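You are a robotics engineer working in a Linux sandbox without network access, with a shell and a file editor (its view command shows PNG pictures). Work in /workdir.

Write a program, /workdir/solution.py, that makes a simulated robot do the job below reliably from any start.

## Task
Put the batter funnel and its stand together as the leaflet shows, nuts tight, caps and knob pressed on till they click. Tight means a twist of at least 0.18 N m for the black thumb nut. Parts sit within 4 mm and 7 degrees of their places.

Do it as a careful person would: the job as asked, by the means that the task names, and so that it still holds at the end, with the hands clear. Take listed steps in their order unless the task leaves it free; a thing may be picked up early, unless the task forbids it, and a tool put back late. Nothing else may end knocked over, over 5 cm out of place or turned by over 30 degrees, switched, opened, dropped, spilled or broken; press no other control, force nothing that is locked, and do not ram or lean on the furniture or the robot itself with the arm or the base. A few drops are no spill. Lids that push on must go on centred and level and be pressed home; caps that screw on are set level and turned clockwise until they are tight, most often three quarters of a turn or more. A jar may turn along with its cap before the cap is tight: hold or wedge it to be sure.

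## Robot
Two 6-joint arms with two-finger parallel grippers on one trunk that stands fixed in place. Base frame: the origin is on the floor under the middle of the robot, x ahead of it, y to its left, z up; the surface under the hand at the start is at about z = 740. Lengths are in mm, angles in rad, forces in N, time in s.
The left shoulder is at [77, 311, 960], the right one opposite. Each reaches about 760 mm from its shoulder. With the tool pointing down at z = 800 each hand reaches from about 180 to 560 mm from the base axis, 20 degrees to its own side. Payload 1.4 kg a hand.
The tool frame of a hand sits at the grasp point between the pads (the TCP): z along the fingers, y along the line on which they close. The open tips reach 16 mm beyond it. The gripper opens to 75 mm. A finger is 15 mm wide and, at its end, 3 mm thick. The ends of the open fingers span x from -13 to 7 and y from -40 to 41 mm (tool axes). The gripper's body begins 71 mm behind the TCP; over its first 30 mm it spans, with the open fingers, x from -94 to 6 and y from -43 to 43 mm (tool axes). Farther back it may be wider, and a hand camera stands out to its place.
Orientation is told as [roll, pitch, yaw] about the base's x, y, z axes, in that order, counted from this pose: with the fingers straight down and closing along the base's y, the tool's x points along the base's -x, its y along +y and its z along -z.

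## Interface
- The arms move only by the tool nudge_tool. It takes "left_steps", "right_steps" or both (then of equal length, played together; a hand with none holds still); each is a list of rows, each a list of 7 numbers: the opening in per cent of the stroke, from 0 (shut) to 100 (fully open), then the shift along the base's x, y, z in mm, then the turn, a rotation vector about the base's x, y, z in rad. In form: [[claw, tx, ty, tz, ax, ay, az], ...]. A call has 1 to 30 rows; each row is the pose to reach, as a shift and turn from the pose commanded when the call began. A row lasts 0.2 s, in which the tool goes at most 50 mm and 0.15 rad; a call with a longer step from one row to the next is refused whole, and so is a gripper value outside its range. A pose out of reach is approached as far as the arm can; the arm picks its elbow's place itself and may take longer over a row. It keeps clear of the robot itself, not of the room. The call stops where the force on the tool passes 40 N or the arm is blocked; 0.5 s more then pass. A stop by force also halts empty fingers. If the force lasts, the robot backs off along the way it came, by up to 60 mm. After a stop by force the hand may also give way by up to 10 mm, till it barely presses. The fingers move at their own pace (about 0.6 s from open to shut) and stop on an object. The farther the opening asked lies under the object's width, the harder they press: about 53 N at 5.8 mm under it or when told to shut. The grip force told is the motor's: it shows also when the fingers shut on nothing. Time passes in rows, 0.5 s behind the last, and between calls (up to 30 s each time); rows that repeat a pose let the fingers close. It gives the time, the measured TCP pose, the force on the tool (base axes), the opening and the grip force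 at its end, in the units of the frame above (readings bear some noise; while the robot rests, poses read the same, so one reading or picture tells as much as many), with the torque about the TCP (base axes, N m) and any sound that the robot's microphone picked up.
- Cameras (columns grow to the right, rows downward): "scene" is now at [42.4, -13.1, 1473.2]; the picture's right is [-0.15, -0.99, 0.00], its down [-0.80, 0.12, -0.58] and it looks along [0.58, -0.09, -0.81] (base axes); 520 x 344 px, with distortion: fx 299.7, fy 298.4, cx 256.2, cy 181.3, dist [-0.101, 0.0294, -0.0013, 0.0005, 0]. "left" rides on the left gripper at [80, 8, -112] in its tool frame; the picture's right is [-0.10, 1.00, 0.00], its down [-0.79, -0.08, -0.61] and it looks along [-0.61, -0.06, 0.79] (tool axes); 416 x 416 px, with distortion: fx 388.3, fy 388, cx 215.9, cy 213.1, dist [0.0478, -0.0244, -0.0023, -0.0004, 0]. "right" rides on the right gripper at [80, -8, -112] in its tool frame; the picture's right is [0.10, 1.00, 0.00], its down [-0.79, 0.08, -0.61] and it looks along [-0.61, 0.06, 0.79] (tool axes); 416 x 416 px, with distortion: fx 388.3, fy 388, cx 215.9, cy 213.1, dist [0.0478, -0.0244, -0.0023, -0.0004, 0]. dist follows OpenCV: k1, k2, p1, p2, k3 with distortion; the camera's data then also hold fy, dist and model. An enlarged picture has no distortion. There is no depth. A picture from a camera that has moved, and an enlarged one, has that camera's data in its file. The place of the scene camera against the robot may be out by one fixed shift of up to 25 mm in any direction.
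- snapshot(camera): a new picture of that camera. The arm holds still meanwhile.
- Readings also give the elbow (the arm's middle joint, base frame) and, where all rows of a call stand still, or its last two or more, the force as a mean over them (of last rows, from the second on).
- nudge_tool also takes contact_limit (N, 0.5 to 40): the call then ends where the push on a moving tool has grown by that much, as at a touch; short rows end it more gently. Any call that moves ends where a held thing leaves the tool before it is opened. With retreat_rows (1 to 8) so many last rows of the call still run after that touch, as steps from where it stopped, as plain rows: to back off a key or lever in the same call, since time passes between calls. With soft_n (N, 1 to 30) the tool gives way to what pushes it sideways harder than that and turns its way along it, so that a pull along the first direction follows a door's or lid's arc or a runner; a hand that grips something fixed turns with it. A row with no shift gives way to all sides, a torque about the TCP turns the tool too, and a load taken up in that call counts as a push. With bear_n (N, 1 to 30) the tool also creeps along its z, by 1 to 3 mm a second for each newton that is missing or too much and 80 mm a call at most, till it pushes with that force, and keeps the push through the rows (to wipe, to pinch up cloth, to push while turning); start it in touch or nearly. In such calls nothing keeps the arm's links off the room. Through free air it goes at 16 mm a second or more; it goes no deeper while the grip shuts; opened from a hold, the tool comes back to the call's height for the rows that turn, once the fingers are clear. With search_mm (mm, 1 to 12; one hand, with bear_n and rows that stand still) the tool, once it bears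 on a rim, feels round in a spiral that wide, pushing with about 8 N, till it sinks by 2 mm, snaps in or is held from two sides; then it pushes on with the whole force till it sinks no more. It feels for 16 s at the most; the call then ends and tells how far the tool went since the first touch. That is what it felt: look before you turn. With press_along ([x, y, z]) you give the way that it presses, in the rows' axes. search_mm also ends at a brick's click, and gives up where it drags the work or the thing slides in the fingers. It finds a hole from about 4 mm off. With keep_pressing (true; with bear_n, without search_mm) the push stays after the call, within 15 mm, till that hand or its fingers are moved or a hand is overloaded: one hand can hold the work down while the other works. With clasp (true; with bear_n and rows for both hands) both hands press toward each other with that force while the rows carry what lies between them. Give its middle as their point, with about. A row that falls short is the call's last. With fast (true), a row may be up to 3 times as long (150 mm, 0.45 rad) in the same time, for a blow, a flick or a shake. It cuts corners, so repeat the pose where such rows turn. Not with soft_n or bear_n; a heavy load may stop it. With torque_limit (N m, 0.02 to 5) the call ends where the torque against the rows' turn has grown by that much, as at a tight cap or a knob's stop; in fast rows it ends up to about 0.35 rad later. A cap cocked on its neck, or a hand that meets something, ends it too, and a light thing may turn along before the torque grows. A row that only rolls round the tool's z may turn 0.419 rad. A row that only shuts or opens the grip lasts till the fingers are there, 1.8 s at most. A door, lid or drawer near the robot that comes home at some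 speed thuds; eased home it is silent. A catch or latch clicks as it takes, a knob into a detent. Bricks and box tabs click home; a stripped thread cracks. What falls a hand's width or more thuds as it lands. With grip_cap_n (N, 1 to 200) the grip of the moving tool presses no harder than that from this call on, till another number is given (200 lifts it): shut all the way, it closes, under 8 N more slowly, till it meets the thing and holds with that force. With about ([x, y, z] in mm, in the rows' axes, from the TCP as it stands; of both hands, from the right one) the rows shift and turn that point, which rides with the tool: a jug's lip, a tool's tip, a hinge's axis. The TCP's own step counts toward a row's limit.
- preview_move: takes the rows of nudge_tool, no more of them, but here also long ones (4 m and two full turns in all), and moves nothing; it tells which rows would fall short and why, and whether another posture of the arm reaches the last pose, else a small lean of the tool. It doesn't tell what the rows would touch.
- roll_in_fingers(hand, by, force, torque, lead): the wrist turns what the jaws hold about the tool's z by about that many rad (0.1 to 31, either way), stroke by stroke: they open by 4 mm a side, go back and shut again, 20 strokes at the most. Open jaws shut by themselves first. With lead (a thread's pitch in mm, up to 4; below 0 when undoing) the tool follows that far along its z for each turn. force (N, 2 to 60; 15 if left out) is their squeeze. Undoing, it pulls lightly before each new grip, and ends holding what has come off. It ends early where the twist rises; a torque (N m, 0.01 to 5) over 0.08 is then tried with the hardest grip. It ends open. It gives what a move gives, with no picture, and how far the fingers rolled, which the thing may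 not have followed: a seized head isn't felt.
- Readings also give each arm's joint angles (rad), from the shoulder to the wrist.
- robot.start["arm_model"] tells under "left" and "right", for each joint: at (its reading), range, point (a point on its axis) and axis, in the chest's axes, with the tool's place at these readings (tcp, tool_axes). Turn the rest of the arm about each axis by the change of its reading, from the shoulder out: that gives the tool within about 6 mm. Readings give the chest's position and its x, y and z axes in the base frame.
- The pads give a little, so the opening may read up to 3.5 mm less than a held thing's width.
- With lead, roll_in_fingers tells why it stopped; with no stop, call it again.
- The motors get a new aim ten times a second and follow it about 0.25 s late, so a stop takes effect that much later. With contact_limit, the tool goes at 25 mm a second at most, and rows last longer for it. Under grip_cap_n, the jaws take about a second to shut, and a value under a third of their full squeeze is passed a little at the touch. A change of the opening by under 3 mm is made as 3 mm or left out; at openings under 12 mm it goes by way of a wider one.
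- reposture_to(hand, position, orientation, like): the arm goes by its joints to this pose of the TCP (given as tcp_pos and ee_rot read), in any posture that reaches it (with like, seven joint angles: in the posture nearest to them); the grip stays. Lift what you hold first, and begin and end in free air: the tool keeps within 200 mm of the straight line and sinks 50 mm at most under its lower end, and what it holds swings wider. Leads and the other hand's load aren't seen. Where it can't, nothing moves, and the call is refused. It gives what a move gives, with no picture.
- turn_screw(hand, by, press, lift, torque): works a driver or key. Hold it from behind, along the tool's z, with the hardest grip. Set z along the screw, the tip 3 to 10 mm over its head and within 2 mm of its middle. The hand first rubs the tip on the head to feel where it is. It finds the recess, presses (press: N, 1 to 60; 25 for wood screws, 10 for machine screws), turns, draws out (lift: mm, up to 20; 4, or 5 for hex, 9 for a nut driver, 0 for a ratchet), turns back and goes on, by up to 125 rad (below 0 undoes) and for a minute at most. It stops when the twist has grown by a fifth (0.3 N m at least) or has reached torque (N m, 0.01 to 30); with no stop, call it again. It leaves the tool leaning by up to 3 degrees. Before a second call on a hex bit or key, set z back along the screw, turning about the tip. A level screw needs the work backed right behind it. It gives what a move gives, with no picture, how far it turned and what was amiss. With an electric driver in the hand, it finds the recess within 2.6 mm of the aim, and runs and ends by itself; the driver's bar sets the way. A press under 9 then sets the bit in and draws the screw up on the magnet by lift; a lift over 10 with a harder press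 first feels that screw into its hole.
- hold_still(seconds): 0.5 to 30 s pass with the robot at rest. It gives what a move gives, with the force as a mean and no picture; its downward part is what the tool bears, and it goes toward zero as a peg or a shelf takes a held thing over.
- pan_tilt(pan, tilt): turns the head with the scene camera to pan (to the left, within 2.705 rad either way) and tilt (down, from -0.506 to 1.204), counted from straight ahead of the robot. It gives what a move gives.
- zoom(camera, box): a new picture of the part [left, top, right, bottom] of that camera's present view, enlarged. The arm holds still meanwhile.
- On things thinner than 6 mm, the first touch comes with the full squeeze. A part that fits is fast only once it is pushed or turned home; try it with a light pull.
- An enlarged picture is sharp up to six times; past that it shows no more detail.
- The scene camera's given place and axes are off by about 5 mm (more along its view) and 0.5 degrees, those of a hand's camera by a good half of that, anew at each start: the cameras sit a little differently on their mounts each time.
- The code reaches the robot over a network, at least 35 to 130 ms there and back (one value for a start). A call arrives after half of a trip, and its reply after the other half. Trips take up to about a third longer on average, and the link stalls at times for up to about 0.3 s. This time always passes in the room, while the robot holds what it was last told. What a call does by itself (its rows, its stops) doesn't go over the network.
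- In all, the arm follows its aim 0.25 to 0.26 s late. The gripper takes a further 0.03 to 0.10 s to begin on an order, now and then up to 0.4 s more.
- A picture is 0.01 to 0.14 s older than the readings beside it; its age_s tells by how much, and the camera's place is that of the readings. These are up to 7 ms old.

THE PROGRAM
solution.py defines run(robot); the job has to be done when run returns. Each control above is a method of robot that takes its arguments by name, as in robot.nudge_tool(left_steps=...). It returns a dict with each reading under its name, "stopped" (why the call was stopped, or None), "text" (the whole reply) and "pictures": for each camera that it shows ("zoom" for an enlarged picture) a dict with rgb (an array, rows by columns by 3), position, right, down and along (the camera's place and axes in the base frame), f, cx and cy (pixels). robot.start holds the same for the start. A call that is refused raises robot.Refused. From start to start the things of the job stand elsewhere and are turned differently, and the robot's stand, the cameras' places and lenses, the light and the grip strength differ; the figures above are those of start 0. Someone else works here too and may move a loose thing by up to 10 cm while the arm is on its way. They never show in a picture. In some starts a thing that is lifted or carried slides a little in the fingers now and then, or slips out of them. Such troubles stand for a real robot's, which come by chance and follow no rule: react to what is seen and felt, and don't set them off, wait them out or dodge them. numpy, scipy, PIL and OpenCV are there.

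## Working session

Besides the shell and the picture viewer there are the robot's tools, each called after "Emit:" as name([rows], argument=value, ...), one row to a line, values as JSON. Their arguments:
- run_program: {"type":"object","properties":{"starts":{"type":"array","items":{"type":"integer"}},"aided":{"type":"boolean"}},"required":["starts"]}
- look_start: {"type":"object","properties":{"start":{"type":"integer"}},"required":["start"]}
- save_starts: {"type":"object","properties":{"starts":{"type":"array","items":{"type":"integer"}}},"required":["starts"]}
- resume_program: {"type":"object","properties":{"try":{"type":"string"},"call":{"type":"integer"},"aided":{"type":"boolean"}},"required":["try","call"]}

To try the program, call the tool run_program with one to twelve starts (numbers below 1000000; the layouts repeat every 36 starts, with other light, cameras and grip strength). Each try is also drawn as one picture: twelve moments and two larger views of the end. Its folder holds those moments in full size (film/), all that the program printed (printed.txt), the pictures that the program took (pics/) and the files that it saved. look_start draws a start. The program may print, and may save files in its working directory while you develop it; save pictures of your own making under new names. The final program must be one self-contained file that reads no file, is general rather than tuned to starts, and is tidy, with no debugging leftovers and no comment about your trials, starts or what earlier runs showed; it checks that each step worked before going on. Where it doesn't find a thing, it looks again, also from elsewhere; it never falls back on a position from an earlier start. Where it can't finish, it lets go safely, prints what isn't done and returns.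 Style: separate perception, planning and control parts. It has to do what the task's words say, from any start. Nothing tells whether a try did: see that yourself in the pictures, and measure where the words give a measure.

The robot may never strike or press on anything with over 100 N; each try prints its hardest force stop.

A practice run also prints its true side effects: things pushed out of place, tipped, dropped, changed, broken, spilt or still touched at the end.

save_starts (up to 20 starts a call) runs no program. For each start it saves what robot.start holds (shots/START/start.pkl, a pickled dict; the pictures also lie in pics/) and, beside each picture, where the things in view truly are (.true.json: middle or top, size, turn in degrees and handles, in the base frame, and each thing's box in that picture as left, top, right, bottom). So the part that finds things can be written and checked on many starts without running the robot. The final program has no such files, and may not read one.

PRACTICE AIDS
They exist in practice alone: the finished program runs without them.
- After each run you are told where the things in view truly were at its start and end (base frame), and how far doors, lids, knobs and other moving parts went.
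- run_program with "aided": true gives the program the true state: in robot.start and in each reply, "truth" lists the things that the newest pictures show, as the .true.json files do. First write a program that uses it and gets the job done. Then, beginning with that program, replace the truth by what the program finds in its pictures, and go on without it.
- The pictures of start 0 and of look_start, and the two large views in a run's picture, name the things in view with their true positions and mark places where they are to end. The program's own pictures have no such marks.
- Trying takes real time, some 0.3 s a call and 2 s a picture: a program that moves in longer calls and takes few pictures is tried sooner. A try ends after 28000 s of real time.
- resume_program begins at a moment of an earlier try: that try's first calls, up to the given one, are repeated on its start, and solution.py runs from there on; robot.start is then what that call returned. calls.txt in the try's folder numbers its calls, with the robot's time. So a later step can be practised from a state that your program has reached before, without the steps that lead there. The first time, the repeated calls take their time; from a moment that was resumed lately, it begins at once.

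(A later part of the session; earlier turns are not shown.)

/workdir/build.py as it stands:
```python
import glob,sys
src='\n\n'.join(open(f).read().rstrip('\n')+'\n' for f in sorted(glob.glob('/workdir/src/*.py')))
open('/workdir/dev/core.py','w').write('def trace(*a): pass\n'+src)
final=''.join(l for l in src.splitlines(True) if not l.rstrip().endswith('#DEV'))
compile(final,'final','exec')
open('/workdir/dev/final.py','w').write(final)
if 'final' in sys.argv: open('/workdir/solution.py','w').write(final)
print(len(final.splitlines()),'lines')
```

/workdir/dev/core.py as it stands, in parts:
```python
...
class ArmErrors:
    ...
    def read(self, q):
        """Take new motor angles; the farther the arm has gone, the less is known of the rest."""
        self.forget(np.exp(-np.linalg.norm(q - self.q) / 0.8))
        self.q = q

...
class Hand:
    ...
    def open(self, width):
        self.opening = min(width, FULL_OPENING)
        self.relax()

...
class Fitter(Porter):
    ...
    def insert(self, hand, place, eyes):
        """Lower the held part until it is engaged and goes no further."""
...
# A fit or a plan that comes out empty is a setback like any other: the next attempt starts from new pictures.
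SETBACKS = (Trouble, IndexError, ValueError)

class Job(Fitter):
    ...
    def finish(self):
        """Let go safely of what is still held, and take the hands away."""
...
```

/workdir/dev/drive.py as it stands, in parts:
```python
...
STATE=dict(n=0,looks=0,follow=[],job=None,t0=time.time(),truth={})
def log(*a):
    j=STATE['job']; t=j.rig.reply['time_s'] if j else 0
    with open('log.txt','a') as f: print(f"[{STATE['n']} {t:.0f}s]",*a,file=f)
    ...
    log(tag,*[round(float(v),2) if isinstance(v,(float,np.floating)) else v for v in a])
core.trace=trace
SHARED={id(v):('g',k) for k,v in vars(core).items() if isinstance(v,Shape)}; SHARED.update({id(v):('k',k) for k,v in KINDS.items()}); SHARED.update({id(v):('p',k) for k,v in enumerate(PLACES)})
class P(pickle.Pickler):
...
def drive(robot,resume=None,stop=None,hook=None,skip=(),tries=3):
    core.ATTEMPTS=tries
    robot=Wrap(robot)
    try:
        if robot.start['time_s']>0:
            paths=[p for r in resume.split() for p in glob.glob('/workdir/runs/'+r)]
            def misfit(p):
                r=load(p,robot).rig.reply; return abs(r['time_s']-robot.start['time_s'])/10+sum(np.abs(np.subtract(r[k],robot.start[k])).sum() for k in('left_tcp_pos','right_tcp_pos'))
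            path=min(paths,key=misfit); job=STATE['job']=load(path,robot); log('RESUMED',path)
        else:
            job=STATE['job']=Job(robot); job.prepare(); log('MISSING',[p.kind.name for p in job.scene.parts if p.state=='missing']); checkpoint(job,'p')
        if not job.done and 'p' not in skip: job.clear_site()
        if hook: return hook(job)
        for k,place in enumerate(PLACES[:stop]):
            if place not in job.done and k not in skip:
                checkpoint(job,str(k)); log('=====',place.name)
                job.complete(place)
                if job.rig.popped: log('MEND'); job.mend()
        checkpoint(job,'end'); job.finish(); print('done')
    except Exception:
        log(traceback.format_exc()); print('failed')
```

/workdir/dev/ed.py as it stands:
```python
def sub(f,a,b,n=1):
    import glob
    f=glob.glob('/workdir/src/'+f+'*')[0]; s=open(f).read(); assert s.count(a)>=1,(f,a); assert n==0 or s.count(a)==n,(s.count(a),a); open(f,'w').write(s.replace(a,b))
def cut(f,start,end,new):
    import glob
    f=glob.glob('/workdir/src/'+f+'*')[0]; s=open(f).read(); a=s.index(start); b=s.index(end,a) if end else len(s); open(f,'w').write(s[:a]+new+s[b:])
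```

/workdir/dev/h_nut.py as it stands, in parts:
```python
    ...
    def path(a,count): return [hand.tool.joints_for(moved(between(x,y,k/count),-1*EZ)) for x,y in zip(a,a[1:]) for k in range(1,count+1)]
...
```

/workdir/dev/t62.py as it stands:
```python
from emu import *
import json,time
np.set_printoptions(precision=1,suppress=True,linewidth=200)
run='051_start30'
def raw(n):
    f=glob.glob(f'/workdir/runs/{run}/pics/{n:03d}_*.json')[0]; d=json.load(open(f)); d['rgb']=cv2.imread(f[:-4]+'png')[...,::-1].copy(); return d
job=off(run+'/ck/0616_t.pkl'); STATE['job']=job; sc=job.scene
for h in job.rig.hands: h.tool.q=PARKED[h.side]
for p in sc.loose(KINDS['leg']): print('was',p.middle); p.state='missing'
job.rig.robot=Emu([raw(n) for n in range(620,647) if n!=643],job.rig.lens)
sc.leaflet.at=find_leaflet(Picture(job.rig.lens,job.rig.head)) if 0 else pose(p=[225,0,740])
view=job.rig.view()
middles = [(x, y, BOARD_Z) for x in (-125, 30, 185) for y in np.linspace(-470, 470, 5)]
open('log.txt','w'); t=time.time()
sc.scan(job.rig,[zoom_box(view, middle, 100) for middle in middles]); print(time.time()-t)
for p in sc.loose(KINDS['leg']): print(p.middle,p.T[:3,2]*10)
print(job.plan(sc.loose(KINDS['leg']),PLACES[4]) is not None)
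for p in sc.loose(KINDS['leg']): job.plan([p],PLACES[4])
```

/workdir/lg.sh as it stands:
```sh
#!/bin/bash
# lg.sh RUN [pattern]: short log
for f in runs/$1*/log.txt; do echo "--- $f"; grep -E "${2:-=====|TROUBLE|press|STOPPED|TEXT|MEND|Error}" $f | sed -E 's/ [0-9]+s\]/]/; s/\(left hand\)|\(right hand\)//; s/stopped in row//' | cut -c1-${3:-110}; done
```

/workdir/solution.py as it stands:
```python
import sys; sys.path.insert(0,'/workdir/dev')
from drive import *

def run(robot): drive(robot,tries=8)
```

View /workdir/pics/a.png

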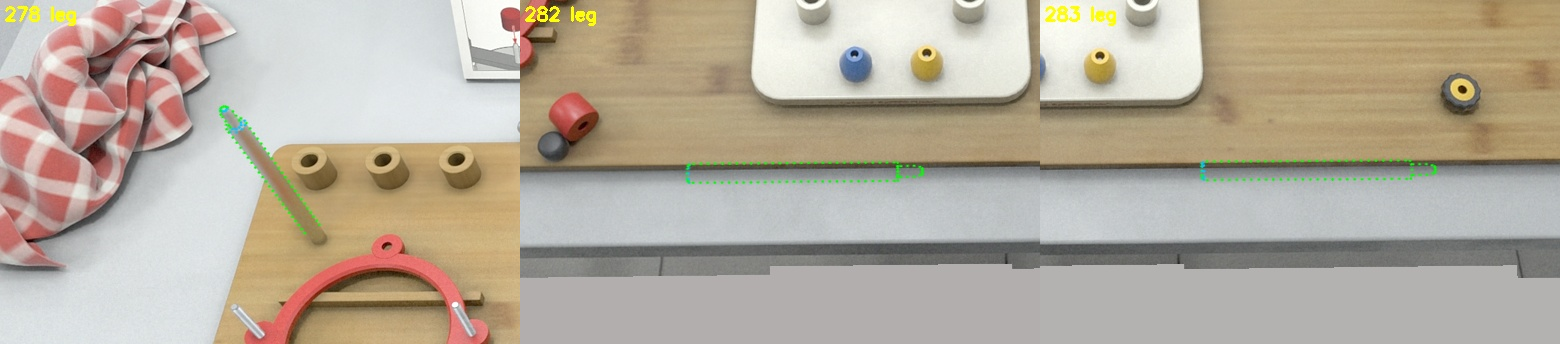

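```bash
cd /workdir/dev && ls ../runs/051_start30/pics/*scene.png; sed -i 's/if n!=643\],job.rig.lens)/if n!=643],whole)/; s/^job=off(run/whole=raw(int(sorted(glob.glob(f"\/workdir\/runs\/{run}\/pics\/*scene.png"))[-1].split("\/")[-1][:3]))\njob=off(run/' t62.py; python3 t62.py; cat log.txt
```

```text
../runs/051_start30/pics/000_scene.png
../runs/051_start30/pics/007_scene.png
../runs/051_start30/pics/008_scene.png
was [139.9 159.2 756.8]
was [-119.  -194.5  755.3]
28.166512966156006
[ 63.  369.9 828.2] [ 0.1  0.  10. ]
[142.5 157.1 758.5] [-3.7 -9.3  0.1]
True
[616 712s] ident 278 head leg OK [ 63.  369.9 828.3] [leg 1 e0.92 c0.53 g0.91 m0.9159] [leg 90 e0.71 c0.82 g0.89 m0.7341]
[616 712s] ident 279 head leg no [-162.  -230.5  816. ] [leg 2 e0.39 c0.30 g0.95 m0.3908] [leg 84 e0.45 c0.00 g0.90 m0.2184]
[616 712s] ident 280 head leg no [-190.1  181.1  816.1] [leg 0 e0.37 c0.00 g0.98 m0.3666]
[616 712s] ident 281 head leg no [-146.5  203.4  827.7] [leg 2 e0.41 c0.00 g0.97 m0.4062] [leg 88 e0.39 c0.02 g0.54 m0.1985]
[616 712s] ident 282 head leg OK [142.5 157.1 758.5] [leg 90 e0.88 c0.63 g0.99 m0.7253] [leg 89 e0.69 c0.82 g0.86 m0.7244]
[616 712s] ident 283 head leg OK [123.3 116.4 758. ] [leg 91 e0.54 c0.54 g0.79 m0.5161] [leg 90 e0.63 c0.15 g0.85 m0.3753]
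[616 712s] plan leg left 6.12 30.0 26 1 True [ 63.  369.9 828.2] 1.0
[616 712s] plan leg left 6.12 30.0 26 1 True [ 63.  369.9 828.2] 1.0
[616 712s] plan leg left 12.43 15.0 18 0.6 True [142.5 157.1 758.5] 90.0
```

```bash
cd /workdir/dev && python3 - <<'E'
from ed import *
sub('j_','SETBACKS = (Trouble, IndexError, ValueError)','SETBACKS = (Trouble, IndexError, ValueError, cv2.error)')
s=open('drive.py').read()
s=s.replace("""        log(traceback.format_exc()); print('failed')""","""        log(traceback.format_exc()); print('failed')
        try: STATE['job'].finish()
        except Exception: pass""")
s=s.replace("core.trace=trace\n","core.trace=trace; Job.report=lambda s,news: None\n")
open('drive.py','w').write(s)
E
cd ..; head -12 dev/tools.py; cat > emb.py <<'E'
"""self-contained logging build"""
import subprocess,sys
subprocess.run(['python3','/workdir/build.py'])
out='import sys,types\n'
for m in ('core','tools','drive'):
    out+=f"m=sys.modules[{m!r}]=types.ModuleType({m!r}); exec(compile({open(f'/workdir/dev/{m}.py').read()!r},'/workdir/dev/{m}.py','exec'),m.__dict__)\n"
out+=f"def run(robot): sys.modules['drive'].drive(robot,{sys.argv[1]})\n"
open('/workdir/solution.py','w').write(out)
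E
python3 emb.py tries=12 && cd /tmp && python3 -c "
import sys; sys.path.insert(0,'/workdir'); import solution; print(solution.run)"; cd /workdir
```

```text
from core import *
import pickle, time, os
np.set_printoptions(precision=1,suppress=True,linewidth=200)
def overlay(pic,bodies,others=(),scale=1,px=5):
    im=cv2.resize(np.ascontiguousarray(pic.rgb),None,fx=scale,fy=scale,interpolation=cv2.INTER_CUBIC)
    for b in bodies:
        E=visible_edges(pic,b,list(bodies)+list(others),px/scale)
        for (x,y),f in zip((pic.project(apply(b.T,E[:,:3]))+.5)*scale-.5,E[:,9]):
            cv2.circle(im,(int(x*16),int(y*16)),11,(0,255,0) if f else (0,200,255),-1,cv2.LINE_AA,4)
    return im
def save_img(f,im): cv2.imwrite(f,np.ascontiguousarray(im[:,:,::-1]))
def tile(ims,cols,f='/workdir/pics/a.png',scale=1):
3159 lines
<function run at 0x7fe6eea344a0>
```

Emit:
run_program(starts=[81,82,83,84,89,92,93,94,96,97,104,106])

```text
start 81: the program ran to its end; ended at 1521 s after 1163 calls; force stops 0; side effects: none; picture: runs/052_start81/film.png
truly, at the start (base frame, mm): stand leg middle [610.0, 247.0, 828.0], turned -90.0 degrees; stand leg middle [610.0, 189.0, 828.0], turned -90.0 degrees; drip cup middle [536.0, 67.0, 763.0], turned 176.0 degrees; narrow nozzle middle [328.0, -310.0, 763.0], turned 5.0 degrees; wide nozzle middle [351.0, -202.0, 763.0], turned -173.0 degrees; carrier ring middle [463.0, 230.0, 785.0], turned -90.0 degrees; valve spring middle [609.0, 62.0, 765.0], turned 122.0 degrees; valve bridge middle [437.0, -478.0, 760.0], turned 93.0 degrees; leg cap middle [478.0, 117.0, 759.0], turned -106.0 degrees; leg cap middle [357.0, 147.0, 759.0], turned 65.0 degrees; leg cap middle [339.0, -17.0, 759.0], turned -25.0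 degrees; black thumb nut middle [370.0, -350.0, 759.0], turned -90.0 degrees; black thumb nut middle [349.0, -445.0, 759.0], turned 79.0 degrees; valve knob middle [467.0, -316.0, 763.0], turned -78.0 degrees; enamel foot plate middle [472.0, -80.0, 771.0], turned -90.0 degrees; bamboo parts board middle [485.0, -80.0, 758.0], turned -90.0 degrees
truly, at the end (base frame, mm): stand leg middle [561.0, -81.0, 842.0], turned -117.0 degrees; stand leg middle [431.0, -134.0, 842.0], turned -130.0 degrees; stand leg middle [431.0, -26.0, 842.0], turned -114.0 degrees; drip cup middle [485.0, -81.0, 777.0], turned 162.0 degrees; narrow nozzle middle [387.0, -56.0, 777.0], turned 21.0 degrees; wide nozzle middle [386.0, -104.0, 777.0], turned -158.0 degrees; carrier ring middle [493.0, -81.0, 925.0], turned -91.0 degrees; steel batter funnel middle [485.0, -82.0, 866.0], turned -91.0 degrees; valve rod middle [485.0, -82.0, 885.0], turned -63.0 degrees; valve spring middle [484.0, -81.0, 916.0], turned 110.0 degrees; valve bridge middle [485.0, -82.0, 925.0], turned -91.0 degrees; leg cap middle [561.0, -83.0, 916.0], turned -147.0 degrees; leg cap middle [431.0, -134.0, 916.0], turned 70.0 degrees; leg cap middle [431.0, -26.0, 916.0], turned -80.0 degrees; black thumb nut middle [484.0, -157.0, 945.0], turned -72.0 degrees; black thumb nut middle [486.0, -5.0, 945.0], turned 115.0 degrees
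done

start 82: the program ran to its end; ended at 842 s after 835 calls; force stops 0; side effects: none; picture: runs/052_start82/film.png
truly, at the start (base frame, mm): stand leg middle [660.0, 347.0, 828.0], turned -90.0 degrees; stand leg middle [660.0, 289.0, 828.0], turned -90.0 degrees; drip cup middle [364.0, 253.0, 760.0], turned -50.0 degrees; narrow nozzle middle [554.0, -174.0, 763.0], turned 174.0 degrees; wide nozzle middle [379.0, -214.0, 763.0], turned 167.0 degrees; carrier ring middle [513.0, 330.0, 785.0], turned -90.0 degrees; steel batter funnel middle [605.0, -290.0, 815.0], turned -90.0 degrees; valve rod middle [650.0, -135.0, 832.0], turned -90.0 degrees; valve spring middle [422.0, -107.0, 765.0], turned 169.0 degrees; valve bridge middle [490.0, -290.0, 765.0], turned -90.0 degrees; leg cap middle [407.0, 164.0, 759.0], turned -2.0 degrees; leg cap middle [605.0, 198.0, 759.0], turned 179.0 degrees; leg cap middle [473.0, 180.0, 759.0], turned 135.0 degrees; black thumb nut middle [420.0, -250.0, 759.0], turned -90.0 degrees; black thumb nut middle [384.0, -301.0, 759.0], turned -11.0 degrees; valve knob middle [376.0, -30.0, 763.0], turned -148.0 degrees
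truly, at the end (base frame, mm): stand leg middle [481.0, -34.0, 842.0], turned -149.0 degrees; stand leg middle [481.0, 74.0, 842.0], turned -119.0 degrees; drip cup middle [536.0, 21.0, 777.0], turned -78.0 degrees; narrow nozzle middle [437.0, 44.0, 777.0], turned 174.0 degrees; wide nozzle middle [436.0, -3.0, 777.0], turned -178.0 degrees; carrier ring middle [544.0, 20.0, 925.0], turned -90.0 degrees; steel batter funnel middle [536.0, 19.0, 866.0], turned -90.0 degrees; valve rod middle [536.0, 19.0, 885.0], turned -76.0 degrees; valve spring middle [536.0, 18.0, 916.0], turned 157.0 degrees; valve bridge middle [536.0, 20.0, 925.0], turned -90.0 degrees; leg cap middle [481.0, -34.0, 916.0], turned 44.0 degrees; leg cap middle [611.0, 20.0, 916.0], turned 166.0 degrees; leg cap middle [481.0, 74.0, 916.0], turned 178.0 degrees; black thumb nut middle [420.0, -249.0, 759.0], turned -90.0 degrees; black thumb nut middle [384.0, -301.0, 759.0], turned -11.0 degrees; valve knob middle [376.0, -30.0, 763.0], turned -148.0 degrees
failed

start 83: the program ran to its end; ended at 1560 s after 1264 calls; force stops 0; side effects: none; picture: runs/052_start83/film.png
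truly, at the start (base frame, mm): stand leg middle [610.0, 355.0, 828.0], turned -90.0 degrees; stand leg middle [610.0, 297.0, 828.0], turned -90.0 degrees; stand leg middle [610.0, 239.0, 828.0], turned -90.0 degrees; drip cup middle [507.0, 147.0, 763.0], turned -10.0 degrees; wide nozzle middle [337.0, -171.0, 763.0], turned -114.0 degrees; carrier ring middle [463.0, 280.0, 785.0], turned -90.0 degrees; steel batter funnel middle [595.0, -381.0, 815.0], turned -134.0 degrees; valve rod middle [600.0, -185.0, 832.0], turned -90.0 degrees; valve spring middle [356.0, -229.0, 765.0], turned -94.0 degrees; valve bridge middle [440.0, -340.0, 765.0], turned -90.0 degrees; leg cap middle [298.0, -9.0, 747.0], turned -8.0 degrees; leg cap middle [444.0, 129.0, 759.0], turned -5.0 degrees; leg cap middle [607.0, 149.0, 759.0], turned 76.0 degrees; black thumb nut middle [370.0, -300.0, 759.0], turned -90.0 degrees; black thumb nut middle [335.0, -436.0, 759.0], turned -42.0 degrees; valve knob middle [401.0, -177.0, 763.0], turned 118.0 degrees
truly, at the end (base frame, mm): stand leg middle [432.0, -84.0, 842.0], turned -128.0 degrees; stand leg middle [561.0, -30.0, 842.0], turned -127.0 degrees; stand leg middle [431.0, 23.0, 842.0], turned -132.0 degrees; drip cup middle [484.0, -30.0, 777.0], turned -40.0 degrees; narrow nozzle middle [387.0, -6.0, 777.0], turned -109.0 degrees; wide nozzle middle [387.0, -54.0, 777.0], turned -127.0 degrees; carrier ring middle [494.0, -30.0, 925.0], turned -90.0 degrees; steel batter funnel middle [485.0, -30.0, 866.0], turned -90.0 degrees; valve rod middle [485.0, -30.0, 885.0], turned -75.0 degrees; valve spring middle [484.0, -30.0, 916.0], turned -92.0 degrees; valve bridge middle [486.0, -30.0, 925.0], turned 90.0 degrees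; leg cap middle [432.0, -84.0, 916.0], turned -97.0 degrees; leg cap middle [561.0, -29.0, 916.0], turned 5.0 degrees; leg cap middle [431.0, 23.0, 916.0], turned 108.0 degrees; black thumb nut middle [485.0, -106.0, 945.0], turned -73.0 degrees; black thumb nut middle [485.0, 46.0, 945.0], turned 45.0 degrees
done

start 84: the program ran to its end; ended at 1663 s after 1318 calls; force stops 0; side effects: none; picture: runs/052_start84/film.png
truly, at the start (base frame, mm): stand leg middle [610.0, 289.0, 828.0], turned -90.0 degrees; drip cup middle [512.0, 163.0, 763.0], turned 14.0 degrees; narrow nozzle middle [333.0, -139.0, 763.0], turned 85.0 degrees; wide nozzle middle [284.0, -376.0, 749.0], turned -101.0 degrees; carrier ring middle [463.0, 330.0, 785.0], turned -90.0 degrees; steel batter funnel middle [555.0, -290.0, 815.0], turned -90.0 degrees; valve rod middle [600.0, -135.0, 832.0], turned -90.0 degrees; valve bridge middle [400.0, -387.0, 760.0], turned 90.0 degrees; leg cap middle [335.0, -80.0, 759.0], turned 158.0 degrees; leg cap middle [328.0, 25.0, 759.0], turned 6.0 degrees; leg cap middle [404.0, 212.0, 759.0], turned 87.0 degrees; black thumb nut middle [394.0, -269.0, 759.0], turned -93.0 degrees; valve knob middle [334.0, 105.0, 763.0], turned -118.0 degrees; enamel foot plate middle [472.0, 20.0, 771.0], turned -90.0 degrees; bamboo parts board middle [485.0, 20.0, 758.0], turned -90.0 degrees
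truly, at the end (base frame, mm): stand leg middle [431.0, 74.0, 842.0], turned -140.0 degrees; stand leg middle [431.0, -34.0, 842.0], turned -125.0 degrees; stand leg middle [561.0, 20.0, 842.0], turned -135.0 degrees; drip cup middle [485.0, 19.0, 777.0], turned -1.0 degrees; narrow nozzle middle [387.0, 45.0, 777.0], turned 112.0 degrees; wide nozzle middle [387.0, -5.0, 777.0], turned 24.0 degrees; carrier ring middle [494.0, 20.0, 925.0], turned -90.0 degrees; steel batter funnel middle [485.0, 21.0, 866.0], turned -90.0 degrees; valve rod middle [485.0, 21.0, 885.0], turned -75.0 degrees; valve bridge middle [485.0, 20.0, 925.0], turned -90.0 degrees; leg cap middle [431.0, 74.0, 916.0], turned -134.0 degrees; leg cap middle [431.0, -34.0, 916.0], turned -15.0 degrees; leg cap middle [561.0, 20.0, 916.0], turned 88.0 degrees; black thumb nut middle [485.0, -56.0, 945.0], turned 166.0 degrees; black thumb nut middle [485.0, 96.0, 945.0], turned -48.0 degrees; valve knob middle [485.0, 21.0, 965.0], turned -75.0 degrees
done

start 89: the program ran to its end; ended at 1389 s after 1011 calls; force stops 0; side effects: none; picture: runs/052_start89/film.png
truly, at the start (base frame, mm): stand leg middle [510.0, 405.0, 828.0], turned -90.0 degrees; stand leg middle [510.0, 347.0, 828.0], turned -90.0 degrees; stand leg middle [510.0, 289.0, 828.0], turned -90.0 degrees; drip cup middle [499.0, 230.0, 763.0], turned 103.0 degrees; narrow nozzle middle [281.0, -162.0, 763.0], turned -80.0 degrees; wide nozzle middle [459.0, -124.0, 763.0], turned 7.0 degrees; carrier ring middle [363.0, 330.0, 785.0], turned -90.0 degrees; steel batter funnel middle [491.0, -325.0, 815.0], turned -180.0 degrees; valve rod middle [500.0, -135.0, 832.0], turned -90.0 degrees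; valve spring middle [339.0, -226.0, 765.0], turned 144.0 degrees; valve bridge middle [327.0, -368.0, 760.0], turned 102.0 degrees; leg cap middle [381.0, 189.0, 759.0], turned 139.0 degrees; leg cap middle [228.0, -25.0, 759.0], turned 108.0 degrees; leg cap middle [257.0, 288.0, 759.0], turned 180.0 degrees; black thumb nut middle [270.0, -250.0, 759.0], turned -90.0 degrees; black thumb nut middle [239.0, -380.0, 759.0], turned -65.0 degrees
truly, at the end (base frame, mm): stand leg middle [331.0, 74.0, 842.0], turned -154.0 degrees; stand leg middle [332.0, -34.0, 842.0], turned -153.0 degrees; stand leg middle [461.0, 21.0, 842.0], turned -132.0 degrees; drip cup middle [385.0, 21.0, 777.0], turned 117.0 degrees; narrow nozzle middle [287.0, 44.0, 777.0], turned -63.0 degrees; wide nozzle middle [286.0, -5.0, 777.0], turned -67.0 degrees; carrier ring middle [393.0, 20.0, 925.0], turned -90.0 degrees; steel batter funnel middle [385.0, 21.0, 866.0], turned -90.0 degrees; valve rod middle [385.0, 21.0, 885.0], turned -63.0 degrees; valve spring middle [386.0, 21.0, 916.0], turned 172.0 degrees; valve bridge middle [385.0, 21.0, 925.0], turned -90.0 degrees; leg cap middle [461.0, 21.0, 916.0], turned 173.0 degrees; leg cap middle [332.0, -34.0, 916.0], turned 60.0 degrees; leg cap middle [331.0, 74.0, 916.0], turned -154.0 degrees; black thumb nut middle [385.0, 96.0, 945.0], turned -62.0 degrees; black thumb nut middle [385.0, -56.0, 945.0], turned 41.0 degrees
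done

start 92: the program ran to its end; ended at 759 s after 818 calls; force stops 0; side effects: none; picture: runs/052_start92/film.png
truly, at the start (base frame, mm): stand leg middle [610.0, 297.0, 828.0], turned -90.0 degrees; stand leg middle [610.0, 239.0, 828.0], turned -90.0 degrees; drip cup middle [533.0, 150.0, 763.0], turned 94.0 degrees; narrow nozzle middle [333.0, -44.0, 763.0], turned 70.0 degrees; wide nozzle middle [372.0, 92.0, 763.0], turned 75.0 degrees; carrier ring middle [463.0, 280.0, 785.0], turned -90.0 degrees; steel batter funnel middle [530.0, -407.0, 815.0], turned 0.0 degrees; valve rod middle [600.0, -185.0, 832.0], turned -90.0 degrees; valve spring middle [432.0, -267.0, 765.0], turned -40.0 degrees; valve bridge middle [397.0, -419.0, 760.0], turned -90.0 degrees; leg cap middle [567.0, 210.0, 759.0], turned 164.0 degrees; leg cap middle [398.0, 163.0, 759.0], turned -116.0 degrees; leg cap middle [348.0, 237.0, 759.0], turned 127.0 degrees; black thumb nut middle [337.0, -436.0, 759.0], turned -139.0 degrees; valve knob middle [340.0, -268.0, 763.0], turned -129.0 degrees; enamel foot plate middle [473.0, -30.0, 771.0], turned -90.0 degrees
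truly, at the end (base frame, mm): stand leg middle [561.0, -30.0, 842.0], turned -118.0 degrees; stand leg middle [533.0, 302.0, 773.0], turned 151.0 degrees; stand leg middle [431.0, 24.0, 842.0], turned -120.0 degrees; drip cup middle [485.0, -29.0, 777.0], turned 79.0 degrees; narrow nozzle middle [387.0, -6.0, 777.0], turned 102.0 degrees; wide nozzle middle [386.0, -54.0, 777.0], turned 75.0 degrees; carrier ring middle [459.0, 281.0, 785.0], turned -89.0 degrees; steel batter funnel middle [530.0, -407.0, 815.0], turned 0.0 degrees; valve rod middle [600.0, -185.0, 832.0], turned -90.0 degrees; valve spring middle [432.0, -267.0, 765.0], turned -40.0 degrees; valve bridge middle [398.0, -419.0, 760.0], turned -90.0 degrees; leg cap middle [567.0, 210.0, 759.0], turned 164.0 degrees; leg cap middle [398.0, 163.0, 759.0], turned -116.0 degrees; leg cap middle [348.0, 237.0, 759.0], turned 127.0 degrees; black thumb nut middle [655.0, -350.0, 750.0], turned 58.0 degrees; black thumb nut middle [337.0, -436.0, 759.0], turned -139.0 degrees
failed

start 93: the program ran to its end; ended at 1601 s after 1244 calls; force stops 0; side effects: none; picture: runs/052_start93/film.png
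truly, at the start (base frame, mm): stand leg middle [660.0, 355.0, 828.0], turned -90.0 degrees; stand leg middle [660.0, 297.0, 828.0], turned -90.0 degrees; stand leg middle [660.0, 239.0, 828.0], turned -90.0 degrees; drip cup middle [366.0, 50.0, 760.0], turned 177.0 degrees; narrow nozzle middle [378.0, -283.0, 763.0], turned -67.0 degrees; wide nozzle middle [395.0, -179.0, 763.0], turned -82.0 degrees; carrier ring middle [513.0, 280.0, 785.0], turned -90.0 degrees; steel batter funnel middle [605.0, -340.0, 815.0], turned -90.0 degrees; valve rod middle [650.0, -185.0, 832.0], turned -90.0 degrees; valve spring middle [506.0, -210.0, 765.0], turned -142.0 degrees; valve bridge middle [490.0, -340.0, 765.0], turned -90.0 degrees; leg cap middle [394.0, 247.0, 759.0], turned -39.0 degrees; leg cap middle [433.0, 165.0, 759.0], turned -70.0 degrees; leg cap middle [391.0, 175.0, 759.0], turned 121.0 degrees; black thumb nut middle [447.0, -307.0, 759.0], turned -48.0 degrees; black thumb nut middle [385.0, -376.0, 759.0], turned -64.0 degrees
truly, at the end (base frame, mm): stand leg middle [482.0, 24.0, 842.0], turned -122.0 degrees; stand leg middle [611.0, -30.0, 842.0], turned -126.0 degrees; stand leg middle [482.0, -84.0, 842.0], turned -121.0 degrees; drip cup middle [535.0, -31.0, 777.0], turned 148.0 degrees; narrow nozzle middle [437.0, -6.0, 777.0], turned -51.0 degrees; wide nozzle middle [437.0, -55.0, 777.0], turned -65.0 degrees; carrier ring middle [544.0, -30.0, 925.0], turned -90.0 degrees; steel batter funnel middle [535.0, -31.0, 866.0], turned -90.0 degrees; valve rod middle [535.0, -31.0, 885.0], turned -75.0 degrees; valve spring middle [535.0, -30.0, 916.0], turned -142.0 degrees; valve bridge middle [535.0, -30.0, 925.0], turned -90.0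 degrees; leg cap middle [482.0, -85.0, 916.0], turned 4.0 degrees; leg cap middle [611.0, -29.0, 916.0], turned -88.0 degrees; leg cap middle [481.0, 24.0, 916.0], turned 60.0 degrees; black thumb nut middle [536.0, -106.0, 945.0], turned -40.0 degrees; black thumb nut middle [535.0, 46.0, 945.0], turned -50.0 degrees
done

start 94: the program ran to its end; ended at 1779 s after 1424 calls; force stops 0; side effects: none; picture: runs/052_start94/film.png
truly, at the start (base frame, mm): stand leg middle [510.0, 305.0, 828.0], turned -90.0 degrees; stand leg middle [510.0, 247.0, 828.0], turned -90.0 degrees; stand leg middle [510.0, 189.0, 828.0], turned -90.0 degrees; drip cup middle [489.0, 92.0, 763.0], turned 3.0 degrees; narrow nozzle middle [192.0, -193.0, 749.0], turned -94.0 degrees; wide nozzle middle [238.0, -288.0, 763.0], turned 3.0 degrees; carrier ring middle [363.0, 230.0, 785.0], turned -90.0 degrees; steel batter funnel middle [454.0, -433.0, 815.0], turned -73.0 degrees; valve rod middle [500.0, -235.0, 832.0], turned -90.0 degrees; valve spring middle [228.0, -253.0, 765.0], turned -103.0 degrees; valve bridge middle [340.0, -390.0, 765.0], turned -90.0 degrees; leg cap middle [577.0, 271.0, 747.0], turned 31.0 degrees; leg cap middle [226.0, 105.0, 759.0], turned 17.0 degrees; leg cap middle [210.0, 32.0, 747.0], turned 129.0 degrees; black thumb nut middle [270.0, -350.0, 759.0], turned -90.0 degrees; black thumb nut middle [243.0, -393.0, 759.0], turned 47.0 degrees
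truly, at the end (base frame, mm): stand leg middle [461.0, -80.0, 842.0], turned -146.0 degrees; stand leg middle [332.0, -134.0, 842.0], turned -145.0 degrees; stand leg middle [331.0, -27.0, 842.0], turned -122.0 degrees; drip cup middle [386.0, -80.0, 777.0], turned -12.0 degrees; narrow nozzle middle [287.0, -56.0, 777.0], turned 66.0 degrees; wide nozzle middle [286.0, -104.0, 777.0], turned -24.0 degrees; carrier ring middle [394.0, -80.0, 925.0], turned -90.0 degrees; steel batter funnel middle [385.0, -80.0, 866.0], turned -90.0 degrees; valve rod middle [385.0, -80.0, 885.0], turned -75.0 degrees; valve bridge middle [385.0, -80.0, 925.0], turned 91.0 degrees; leg cap middle [331.0, -27.0, 916.0], turned -12.0 degrees; leg cap middle [462.0, -79.0, 916.0], turned -100.0 degrees; leg cap middle [332.0, -134.0, 916.0], turned -119.0 degrees; black thumb nut middle [386.0, -156.0, 945.0], turned -14.0 degrees; black thumb nut middle [385.0, -4.0, 945.0], turned 143.0 degrees; valve knob middle [386.0, -80.0, 965.0], turned 72.0 degrees
done

start 96: the program ran to its end; ended at 2373 s after 2390 calls; force stops 0; side effects: none; picture: runs/052_start96/film.png
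truly, at the start (base frame, mm): stand leg middle [610.0, 247.0, 828.0], turned -90.0 degrees; stand leg middle [610.0, 189.0, 828.0], turned -90.0 degrees; drip cup middle [606.0, 70.0, 763.0], turned -42.0 degrees; narrow nozzle middle [294.0, -108.0, 750.0], turned 90.0 degrees; wide nozzle middle [466.0, -281.0, 763.0], turned 36.0 degrees; carrier ring middle [463.0, 230.0, 785.0], turned -90.0 degrees; steel batter funnel middle [601.0, -432.0, 815.0], turned 21.0 degrees; valve rod middle [600.0, -235.0, 832.0], turned -90.0 degrees; valve spring middle [442.0, 82.0, 765.0], turned -79.0 degrees; valve bridge middle [391.0, -493.0, 760.0], turned -154.0 degrees; leg cap middle [340.0, 94.0, 759.0], turned 56.0 degrees; leg cap middle [290.0, 42.0, 747.0], turned -16.0 degrees; leg cap middle [328.0, 161.0, 759.0], turned -74.0 degrees; black thumb nut middle [339.0, -357.0, 759.0], turned 95.0 degrees; black thumb nut middle [370.0, -410.0, 759.0], turned -90.0 degrees; valve knob middle [624.0, -293.0, 763.0], turned 124.0 degrees
truly, at the end (base frame, mm): stand leg middle [565.0, -80.0, 842.0], turned -124.0 degrees; stand leg middle [438.0, -20.0, 842.0], turned -139.0 degrees; stand leg middle [433.0, -127.0, 842.0], turned -133.0 degrees; drip cup middle [490.0, -77.0, 777.0], turned -75.0 degrees; narrow nozzle middle [393.0, -48.0, 777.0], turned 157.0 degrees; wide nozzle middle [389.0, -95.0, 777.0], turned 61.0 degrees; carrier ring middle [498.0, -77.0, 925.0], turned -93.0 degrees; steel batter funnel middle [490.0, -76.0, 866.0], turned 87.0 degrees; valve rod middle [490.0, -76.0, 885.0], turned -67.0 degrees; valve spring middle [490.0, -75.0, 916.0], turned -98.0 degrees; valve bridge middle [490.0, -76.0, 925.0], turned -94.0 degrees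; leg cap middle [565.0, -81.0, 916.0], turned -8.0 degrees; leg cap middle [433.0, -128.0, 916.0], turned 44.0 degrees; leg cap middle [438.0, -20.0, 918.0], turned -178.0 degrees; black thumb nut middle [537.0, -302.0, 759.0], turned 155.0 degrees; black thumb nut middle [494.0, 0.0, 946.0], turned -96.0 degrees
failed

start 97: the program ran to its end; ended at 939 s after 945 calls; force stops 0; side effects: none; picture: runs/052_start97/film.png
truly, at the start (base frame, mm): stand leg middle [510.0, 355.0, 828.0], turned -90.0 degrees; stand leg middle [510.0, 297.0, 828.0], turned -90.0 degrees; stand leg middle [510.0, 239.0, 828.0], turned -90.0 degrees; drip cup middle [298.0, 124.0, 763.0], turned -171.0 degrees; wide nozzle middle [235.0, -39.0, 763.0], turned 163.0 degrees; carrier ring middle [363.0, 280.0, 785.0], turned -90.0 degrees; steel batter funnel middle [494.0, -411.0, 815.0], turned -150.0 degrees; valve rod middle [500.0, -185.0, 832.0], turned -90.0 degrees; valve spring middle [204.0, -180.0, 746.0], turned -103.0 degrees; valve bridge middle [340.0, -340.0, 765.0], turned -90.0 degrees; leg cap middle [237.0, -91.0, 759.0], turned -94.0 degrees; leg cap middle [534.0, 148.0, 759.0], turned 160.0 degrees; leg cap middle [258.0, -163.0, 759.0], turned 70.0 degrees; black thumb nut middle [270.0, -300.0, 759.0], turned -90.0 degrees; black thumb nut middle [242.0, -414.0, 759.0], turned -178.0 degrees; valve knob middle [323.0, -213.0, 763.0], turned 5.0 degrees
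truly, at the end (base frame, mm): stand leg middle [319.0, -79.0, 796.0], turned -139.0 degrees; stand leg middle [461.0, -30.0, 842.0], turned -134.0 degrees; stand leg middle [331.0, 24.0, 842.0], turned -136.0 degrees; drip cup middle [386.0, -30.0, 777.0], turned 175.0 degrees; narrow nozzle middle [287.0, -5.0, 777.0], turned 26.0 degrees; wide nozzle middle [286.0, -54.0, 777.0], turned 172.0 degrees; carrier ring middle [363.0, 280.0, 785.0], turned -90.0 degrees; steel batter funnel middle [494.0, -411.0, 815.0], turned -150.0 degrees; valve rod middle [500.0, -185.0, 832.0], turned -90.0 degrees; valve spring middle [204.0, -180.0, 746.0], turned -103.0 degrees; valve bridge middle [340.0, -340.0, 765.0], turned -90.0 degrees; leg cap middle [237.0, -91.0, 759.0], turned -94.0 degrees; leg cap middle [534.0, 148.0, 759.0], turned 160.0 degrees; leg cap middle [258.0, -163.0, 759.0], turned 70.0 degrees; black thumb nut middle [270.0, -300.0, 759.0], turned -90.0 degrees; black thumb nut middle [242.0, -414.0, 759.0], turned -178.0 degrees
failed

start 104: the program ran to its end; ended at 1314 s after 1189 calls; force stops 0; side effects: none; picture: runs/052_start104/film.png
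truly, at the start (base frame, mm): stand leg middle [510.0, 405.0, 828.0], turned -90.0 degrees; stand leg middle [510.0, 347.0, 828.0], turned -90.0 degrees; stand leg middle [510.0, 289.0, 828.0], turned -90.0 degrees; drip cup middle [496.0, 184.0, 763.0], turned 155.0 degrees; narrow nozzle middle [190.0, -102.0, 750.0], turned -138.0 degrees; wide nozzle middle [369.0, -138.0, 763.0], turned -45.0 degrees; carrier ring middle [363.0, 330.0, 785.0], turned -90.0 degrees; steel batter funnel middle [477.0, -382.0, 815.0], turned -75.0 degrees; valve rod middle [500.0, -135.0, 832.0], turned -90.0 degrees; valve bridge middle [291.0, -321.0, 760.0], turned 6.0 degrees; leg cap middle [226.0, 137.0, 759.0], turned -107.0 degrees; leg cap middle [243.0, 332.0, 759.0], turned -34.0 degrees; leg cap middle [278.0, -108.0, 759.0], turned 177.0 degrees; black thumb nut middle [270.0, -250.0, 759.0], turned -90.0 degrees; black thumb nut middle [285.0, -404.0, 759.0], turned 34.0 degrees; valve knob middle [207.0, -122.0, 753.0], turned -87.0 degrees
truly, at the end (base frame, mm): stand leg middle [331.0, -33.0, 842.0], turned -150.0 degrees; stand leg middle [331.0, 74.0, 842.0], turned -120.0 degrees; drip cup middle [385.0, 19.0, 777.0], turned 126.0 degrees; narrow nozzle middle [287.0, 45.0, 777.0], turned 81.0 degrees; wide nozzle middle [287.0, -4.0, 777.0], turned -16.0 degrees; carrier ring middle [394.0, 20.0, 925.0], turned -90.0 degrees; steel batter funnel middle [385.0, 19.0, 866.0], turned -91.0 degrees; valve rod middle [281.0, -161.0, 761.0], turned 61.0 degrees; valve bridge middle [291.0, -322.0, 760.0], turned 6.0 degrees; leg cap middle [331.0, -33.0, 916.0], turned -153.0 degrees; leg cap middle [331.0, 74.0, 916.0], turned -48.0 degrees; leg cap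 middle [461.0, 21.0, 916.0], turned -153.0 degrees; black thumb nut middle [270.0, -250.0, 759.0], turned -90.0 degrees; black thumb nut middle [285.0, -404.0, 759.0], turned 34.0 degrees; valve knob middle [207.0, -144.0, 753.0], turned 80.0 degrees; dish towel middle [581.0, 598.0, 769.0], its own corners [[681.0, 523.0, 741.0], [543.0, 596.0, 741.0], [429.0, 584.0, 747.0], [679.0, 590.0, 786.0]], 16% lying open
/workdir/dev/core.py:2684: RuntimeWarning: invalid value encountered in arccos
  trace('plan', part.kind.name, hand.side, cost, np.degrees(np.arccos(-tool[2, 2])).round(), grips.opening, caution, stopover is None, part.middle, np.degrees(np.arccos(part.T[2, 2].clip(-1, 1))).round())  #DEV
failed

start 106: the program ran to its end; ended at 1632 s after 1250 calls; force stops 0; side effects: none; picture: runs/052_start106/film.png
truly, at the start (base frame, mm): stand leg middle [560.0, 305.0, 828.0], turned -90.0 degrees; stand leg middle [560.0, 247.0, 828.0], turned -90.0 degrees; stand leg middle [560.0, 189.0, 828.0], turned -90.0 degrees; drip cup middle [562.0, 88.0, 763.0], turned -156.0 degrees; narrow nozzle middle [278.0, -160.0, 763.0], turned 23.0 degrees; wide nozzle middle [279.0, -12.0, 763.0], turned 149.0 degrees; carrier ring middle [413.0, 230.0, 785.0], turned -90.0 degrees; steel batter funnel middle [505.0, -390.0, 815.0], turned -90.0 degrees; valve bridge middle [396.0, -435.0, 765.0], turned -87.0 degrees; leg cap middle [441.0, 86.0, 759.0], turned 46.0 degrees; leg cap middle [292.0, -98.0, 759.0], turned 94.0 degrees; leg cap middle [395.0, 85.0, 759.0], turned 67.0 degrees; black thumb nut middle [320.0, -350.0, 759.0], turned -90.0 degrees; black thumb nut middle [302.0, -483.0, 759.0], turned -39.0 degrees; valve knob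 middle [296.0, -204.0, 763.0], turned -12.0 degrees; enamel foot plate middle [423.0, -80.0, 771.0], turned -90.0 degrees
truly, at the end (base frame, mm): stand leg middle [511.0, -80.0, 842.0], turned -150.0 degrees; stand leg middle [382.0, -134.0, 842.0], turned -147.0 degrees; stand leg middle [381.0, -26.0, 842.0], turned -129.0 degrees; drip cup middle [434.0, -80.0, 777.0], turned -171.0 degrees; narrow nozzle middle [337.0, -56.0, 777.0], turned 23.0 degrees; wide nozzle middle [337.0, -105.0, 777.0], turned 119.0 degrees; carrier ring middle [444.0, -80.0, 925.0], turned -90.0 degrees; steel batter funnel middle [436.0, -79.0, 866.0], turned -90.0 degrees; valve rod middle [436.0, -80.0, 885.0], turned -75.0 degrees; valve bridge middle [435.0, -80.0, 925.0], turned 90.0 degrees; leg cap middle [381.0, -26.0, 916.0], turned -7.0 degrees; leg cap middle [382.0, -134.0, 916.0], turned 38.0 degrees; leg cap middle [511.0, -79.0, 916.0], turned 6.0 degrees; black thumb nut middle [436.0, -156.0, 945.0], turned -39.0 degrees; black thumb nut middle [435.0, -4.0, 945.0], turned 42.0 degrees; valve knob middle [436.0, -80.0, 965.0], turned -42.0 degrees
done
```

```bash
cd /workdir; for s in 81 82 83 84 89 92 93 94 96 97 104 106; do ./lg.sh 052_start$s 'TROUBLE|BUG|MEND|TEXT.*(pop|thud)' 150 | head -32; done
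```

```text
--- runs/052_start81/log.txt
--- runs/052_start82/log.txt
[723] TROUBLE bridge this grip doesn't reach its place
[774] TROUBLE left thumb nut it isn't where it was seen
[805] TROUBLE left thumb nut the left arm has no free way
[808] TROUBLE left thumb nut the left arm has no free way
[811] TROUBLE left thumb nut the left arm has no free way
[814] TROUBLE left thumb nut the left arm has no free way
[817] TROUBLE left thumb nut the left arm has no free way
[820] TROUBLE left thumb nut the left arm has no free way
[823] TROUBLE left thumb nut the left arm has no free way
[826] TROUBLE left thumb nut the left arm has no free way
[829] TROUBLE left thumb nut the left arm has no free way
[832] TROUBLE left thumb nut the left arm has no free way
[835] TROUBLE left thumb nut the left arm has no free way
--- runs/052_start83/log.txt
[447] TROUBLE cap on the far leg this grip doesn't reach its place
[476] TROUBLE cap on the far leg this grip doesn't reach its place
[508] TROUBLE cap on the far leg this grip doesn't reach its place
[533] TROUBLE cap on the far leg this grip doesn't reach its place
[734] TROUBLE funnel it doesn't sit right
[1074] TROUBLE right thumb nut this grip doesn't reach its place
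--- runs/052_start84/log.txt
[788] TROUBLE valve rod it doesn't sit right
--- runs/052_start89/log.txt
--- runs/052_start92/log.txt
[177] TROUBLE drip cup it has gone from between the fingers
[305] TROUBLE far leg a pose is out of reach
[313] TROUBLE far leg this grip doesn't reach its place
[458] TROUBLE right leg no hand can bring it to its place
[488] TROUBLE right leg the fingers missed it
[497] TROUBLE right leg it isn't where it was seen
[544] TROUBLE right leg it isn't where it was seen
[595] TROUBLE right leg no hand can bring it to its place
[607] TROUBLE right leg no hand can bring it to its place
[615] TROUBLE right leg it isn't where it was seen
[666] TROUBLE right leg no hand can bring it to its place
[674] TROUBLE right leg it isn't where it was seen
[768] TROUBLE right leg no hand can bring it to its place
[776] TROUBLE right leg it isn't where it was seen
[817] TROUBLE right leg it isn't where it was seen
--- runs/052_start93/log.txt
[338] TROUBLE far leg it doesn't sit right
[756] TROUBLE bridge it isn't where it was seen
--- runs/052_start94/log.txt
[750] TROUBLE cap on the right leg it doesn't go in
[962] TROUBLE left thumb nut it isn't where it was seen
--- runs/052_start96/log.txt
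[370] TROUBLE drip cup it doesn't go in
[858] TROUBLE funnel it doesn't sit right
[1201] TEXT heard: pop
[1203] TROUBLE left thumb nut the fingers missed it
[1220] TROUBLE left thumb nut it isn't where it was seen
[1383] TROUBLE left thumb nut it doesn't go in
[1481] TROUBLE left thumb nut it doesn't go in
[1605] TROUBLE left thumb nut it doesn't go in
[1705] TROUBLE left thumb nut it doesn't go in
[1845] TROUBLE left thumb nut it doesn't go in
[1935] TROUBLE left thumb nut it doesn't go in
[2062] TROUBLE left thumb nut it doesn't go in
[2166] TROUBLE left thumb nut it doesn't go in
[2281] TROUBLE left thumb nut it doesn't go in
[2378] TROUBLE left thumb nut it doesn't go in
--- runs/052_start97/log.txt
[183] TROUBLE drip cup it isn't where it was seen
[372] TROUBLE right leg  1 : the arm was blocked; the commanded pose is now the measured one
[417] TROUBLE right leg it doesn't sit right
[436] TROUBLE right leg it isn't where it was seen
[554] TROUBLE right leg no hand can bring it to its place
[625] TROUBLE right leg no hand can bring it to its place
[687] TROUBLE right leg no hand can bring it to its place
[781] TROUBLE right leg no hand can bring it to its place
[831] TROUBLE right leg no hand can bring it to its place
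[899] TROUBLE right leg no hand can bring it to its place
[914] TROUBLE right leg no hand can bring it to its place
[929] TROUBLE right leg no hand can bring it to its place
[944] TROUBLE right leg no hand can bring it to its place
--- runs/052_start104/log.txt
[140] TROUBLE narrow nozzle the fingers missed it
[160] TROUBLE narrow nozzle  1 : the held thing left the tool; the commanded pose is now the measured one
[506] TROUBLE carrier ring the fingers don't get round it
[635] TROUBLE cap on the left leg the fingers missed it
[806] TROUBLE valve rod  6 : the held thing left the tool; the commanded pose is now the measured one
[847] TROUBLE valve rod it isn't where it was seen
[885] TROUBLE valve rod it isn't where it was seen
[923] TROUBLE valve rod it isn't where it was seen
[989] TROUBLE valve rod  13 : the held thing left the tool; the commanded pose is now the measured one
[1023] TROUBLE valve rod it isn't where it was seen
[1054] TROUBLE valve rod it isn't where it was seen
[1084] TROUBLE valve rod it isn't where it was seen
[1114] TROUBLE valve rod it isn't where it was seen
[1144] TROUBLE valve rod it isn't where it was seen
[1180] TROUBLE valve rod no hand can bring it to its place
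[1188] TROUBLE valve rod no hand can bring it to its place
--- runs/052_start106/log.txt
[535] TROUBLE cap on the far leg a pose is out of reach
[535] TROUBLE cap on the far leg a pose is out of reach
```

Emit:
save_starts(starts=[0])

```text
shots/0: start.pkl, pics/000_scene.true.json, pics/000_right.true.json, pics/000_left.true.json
```

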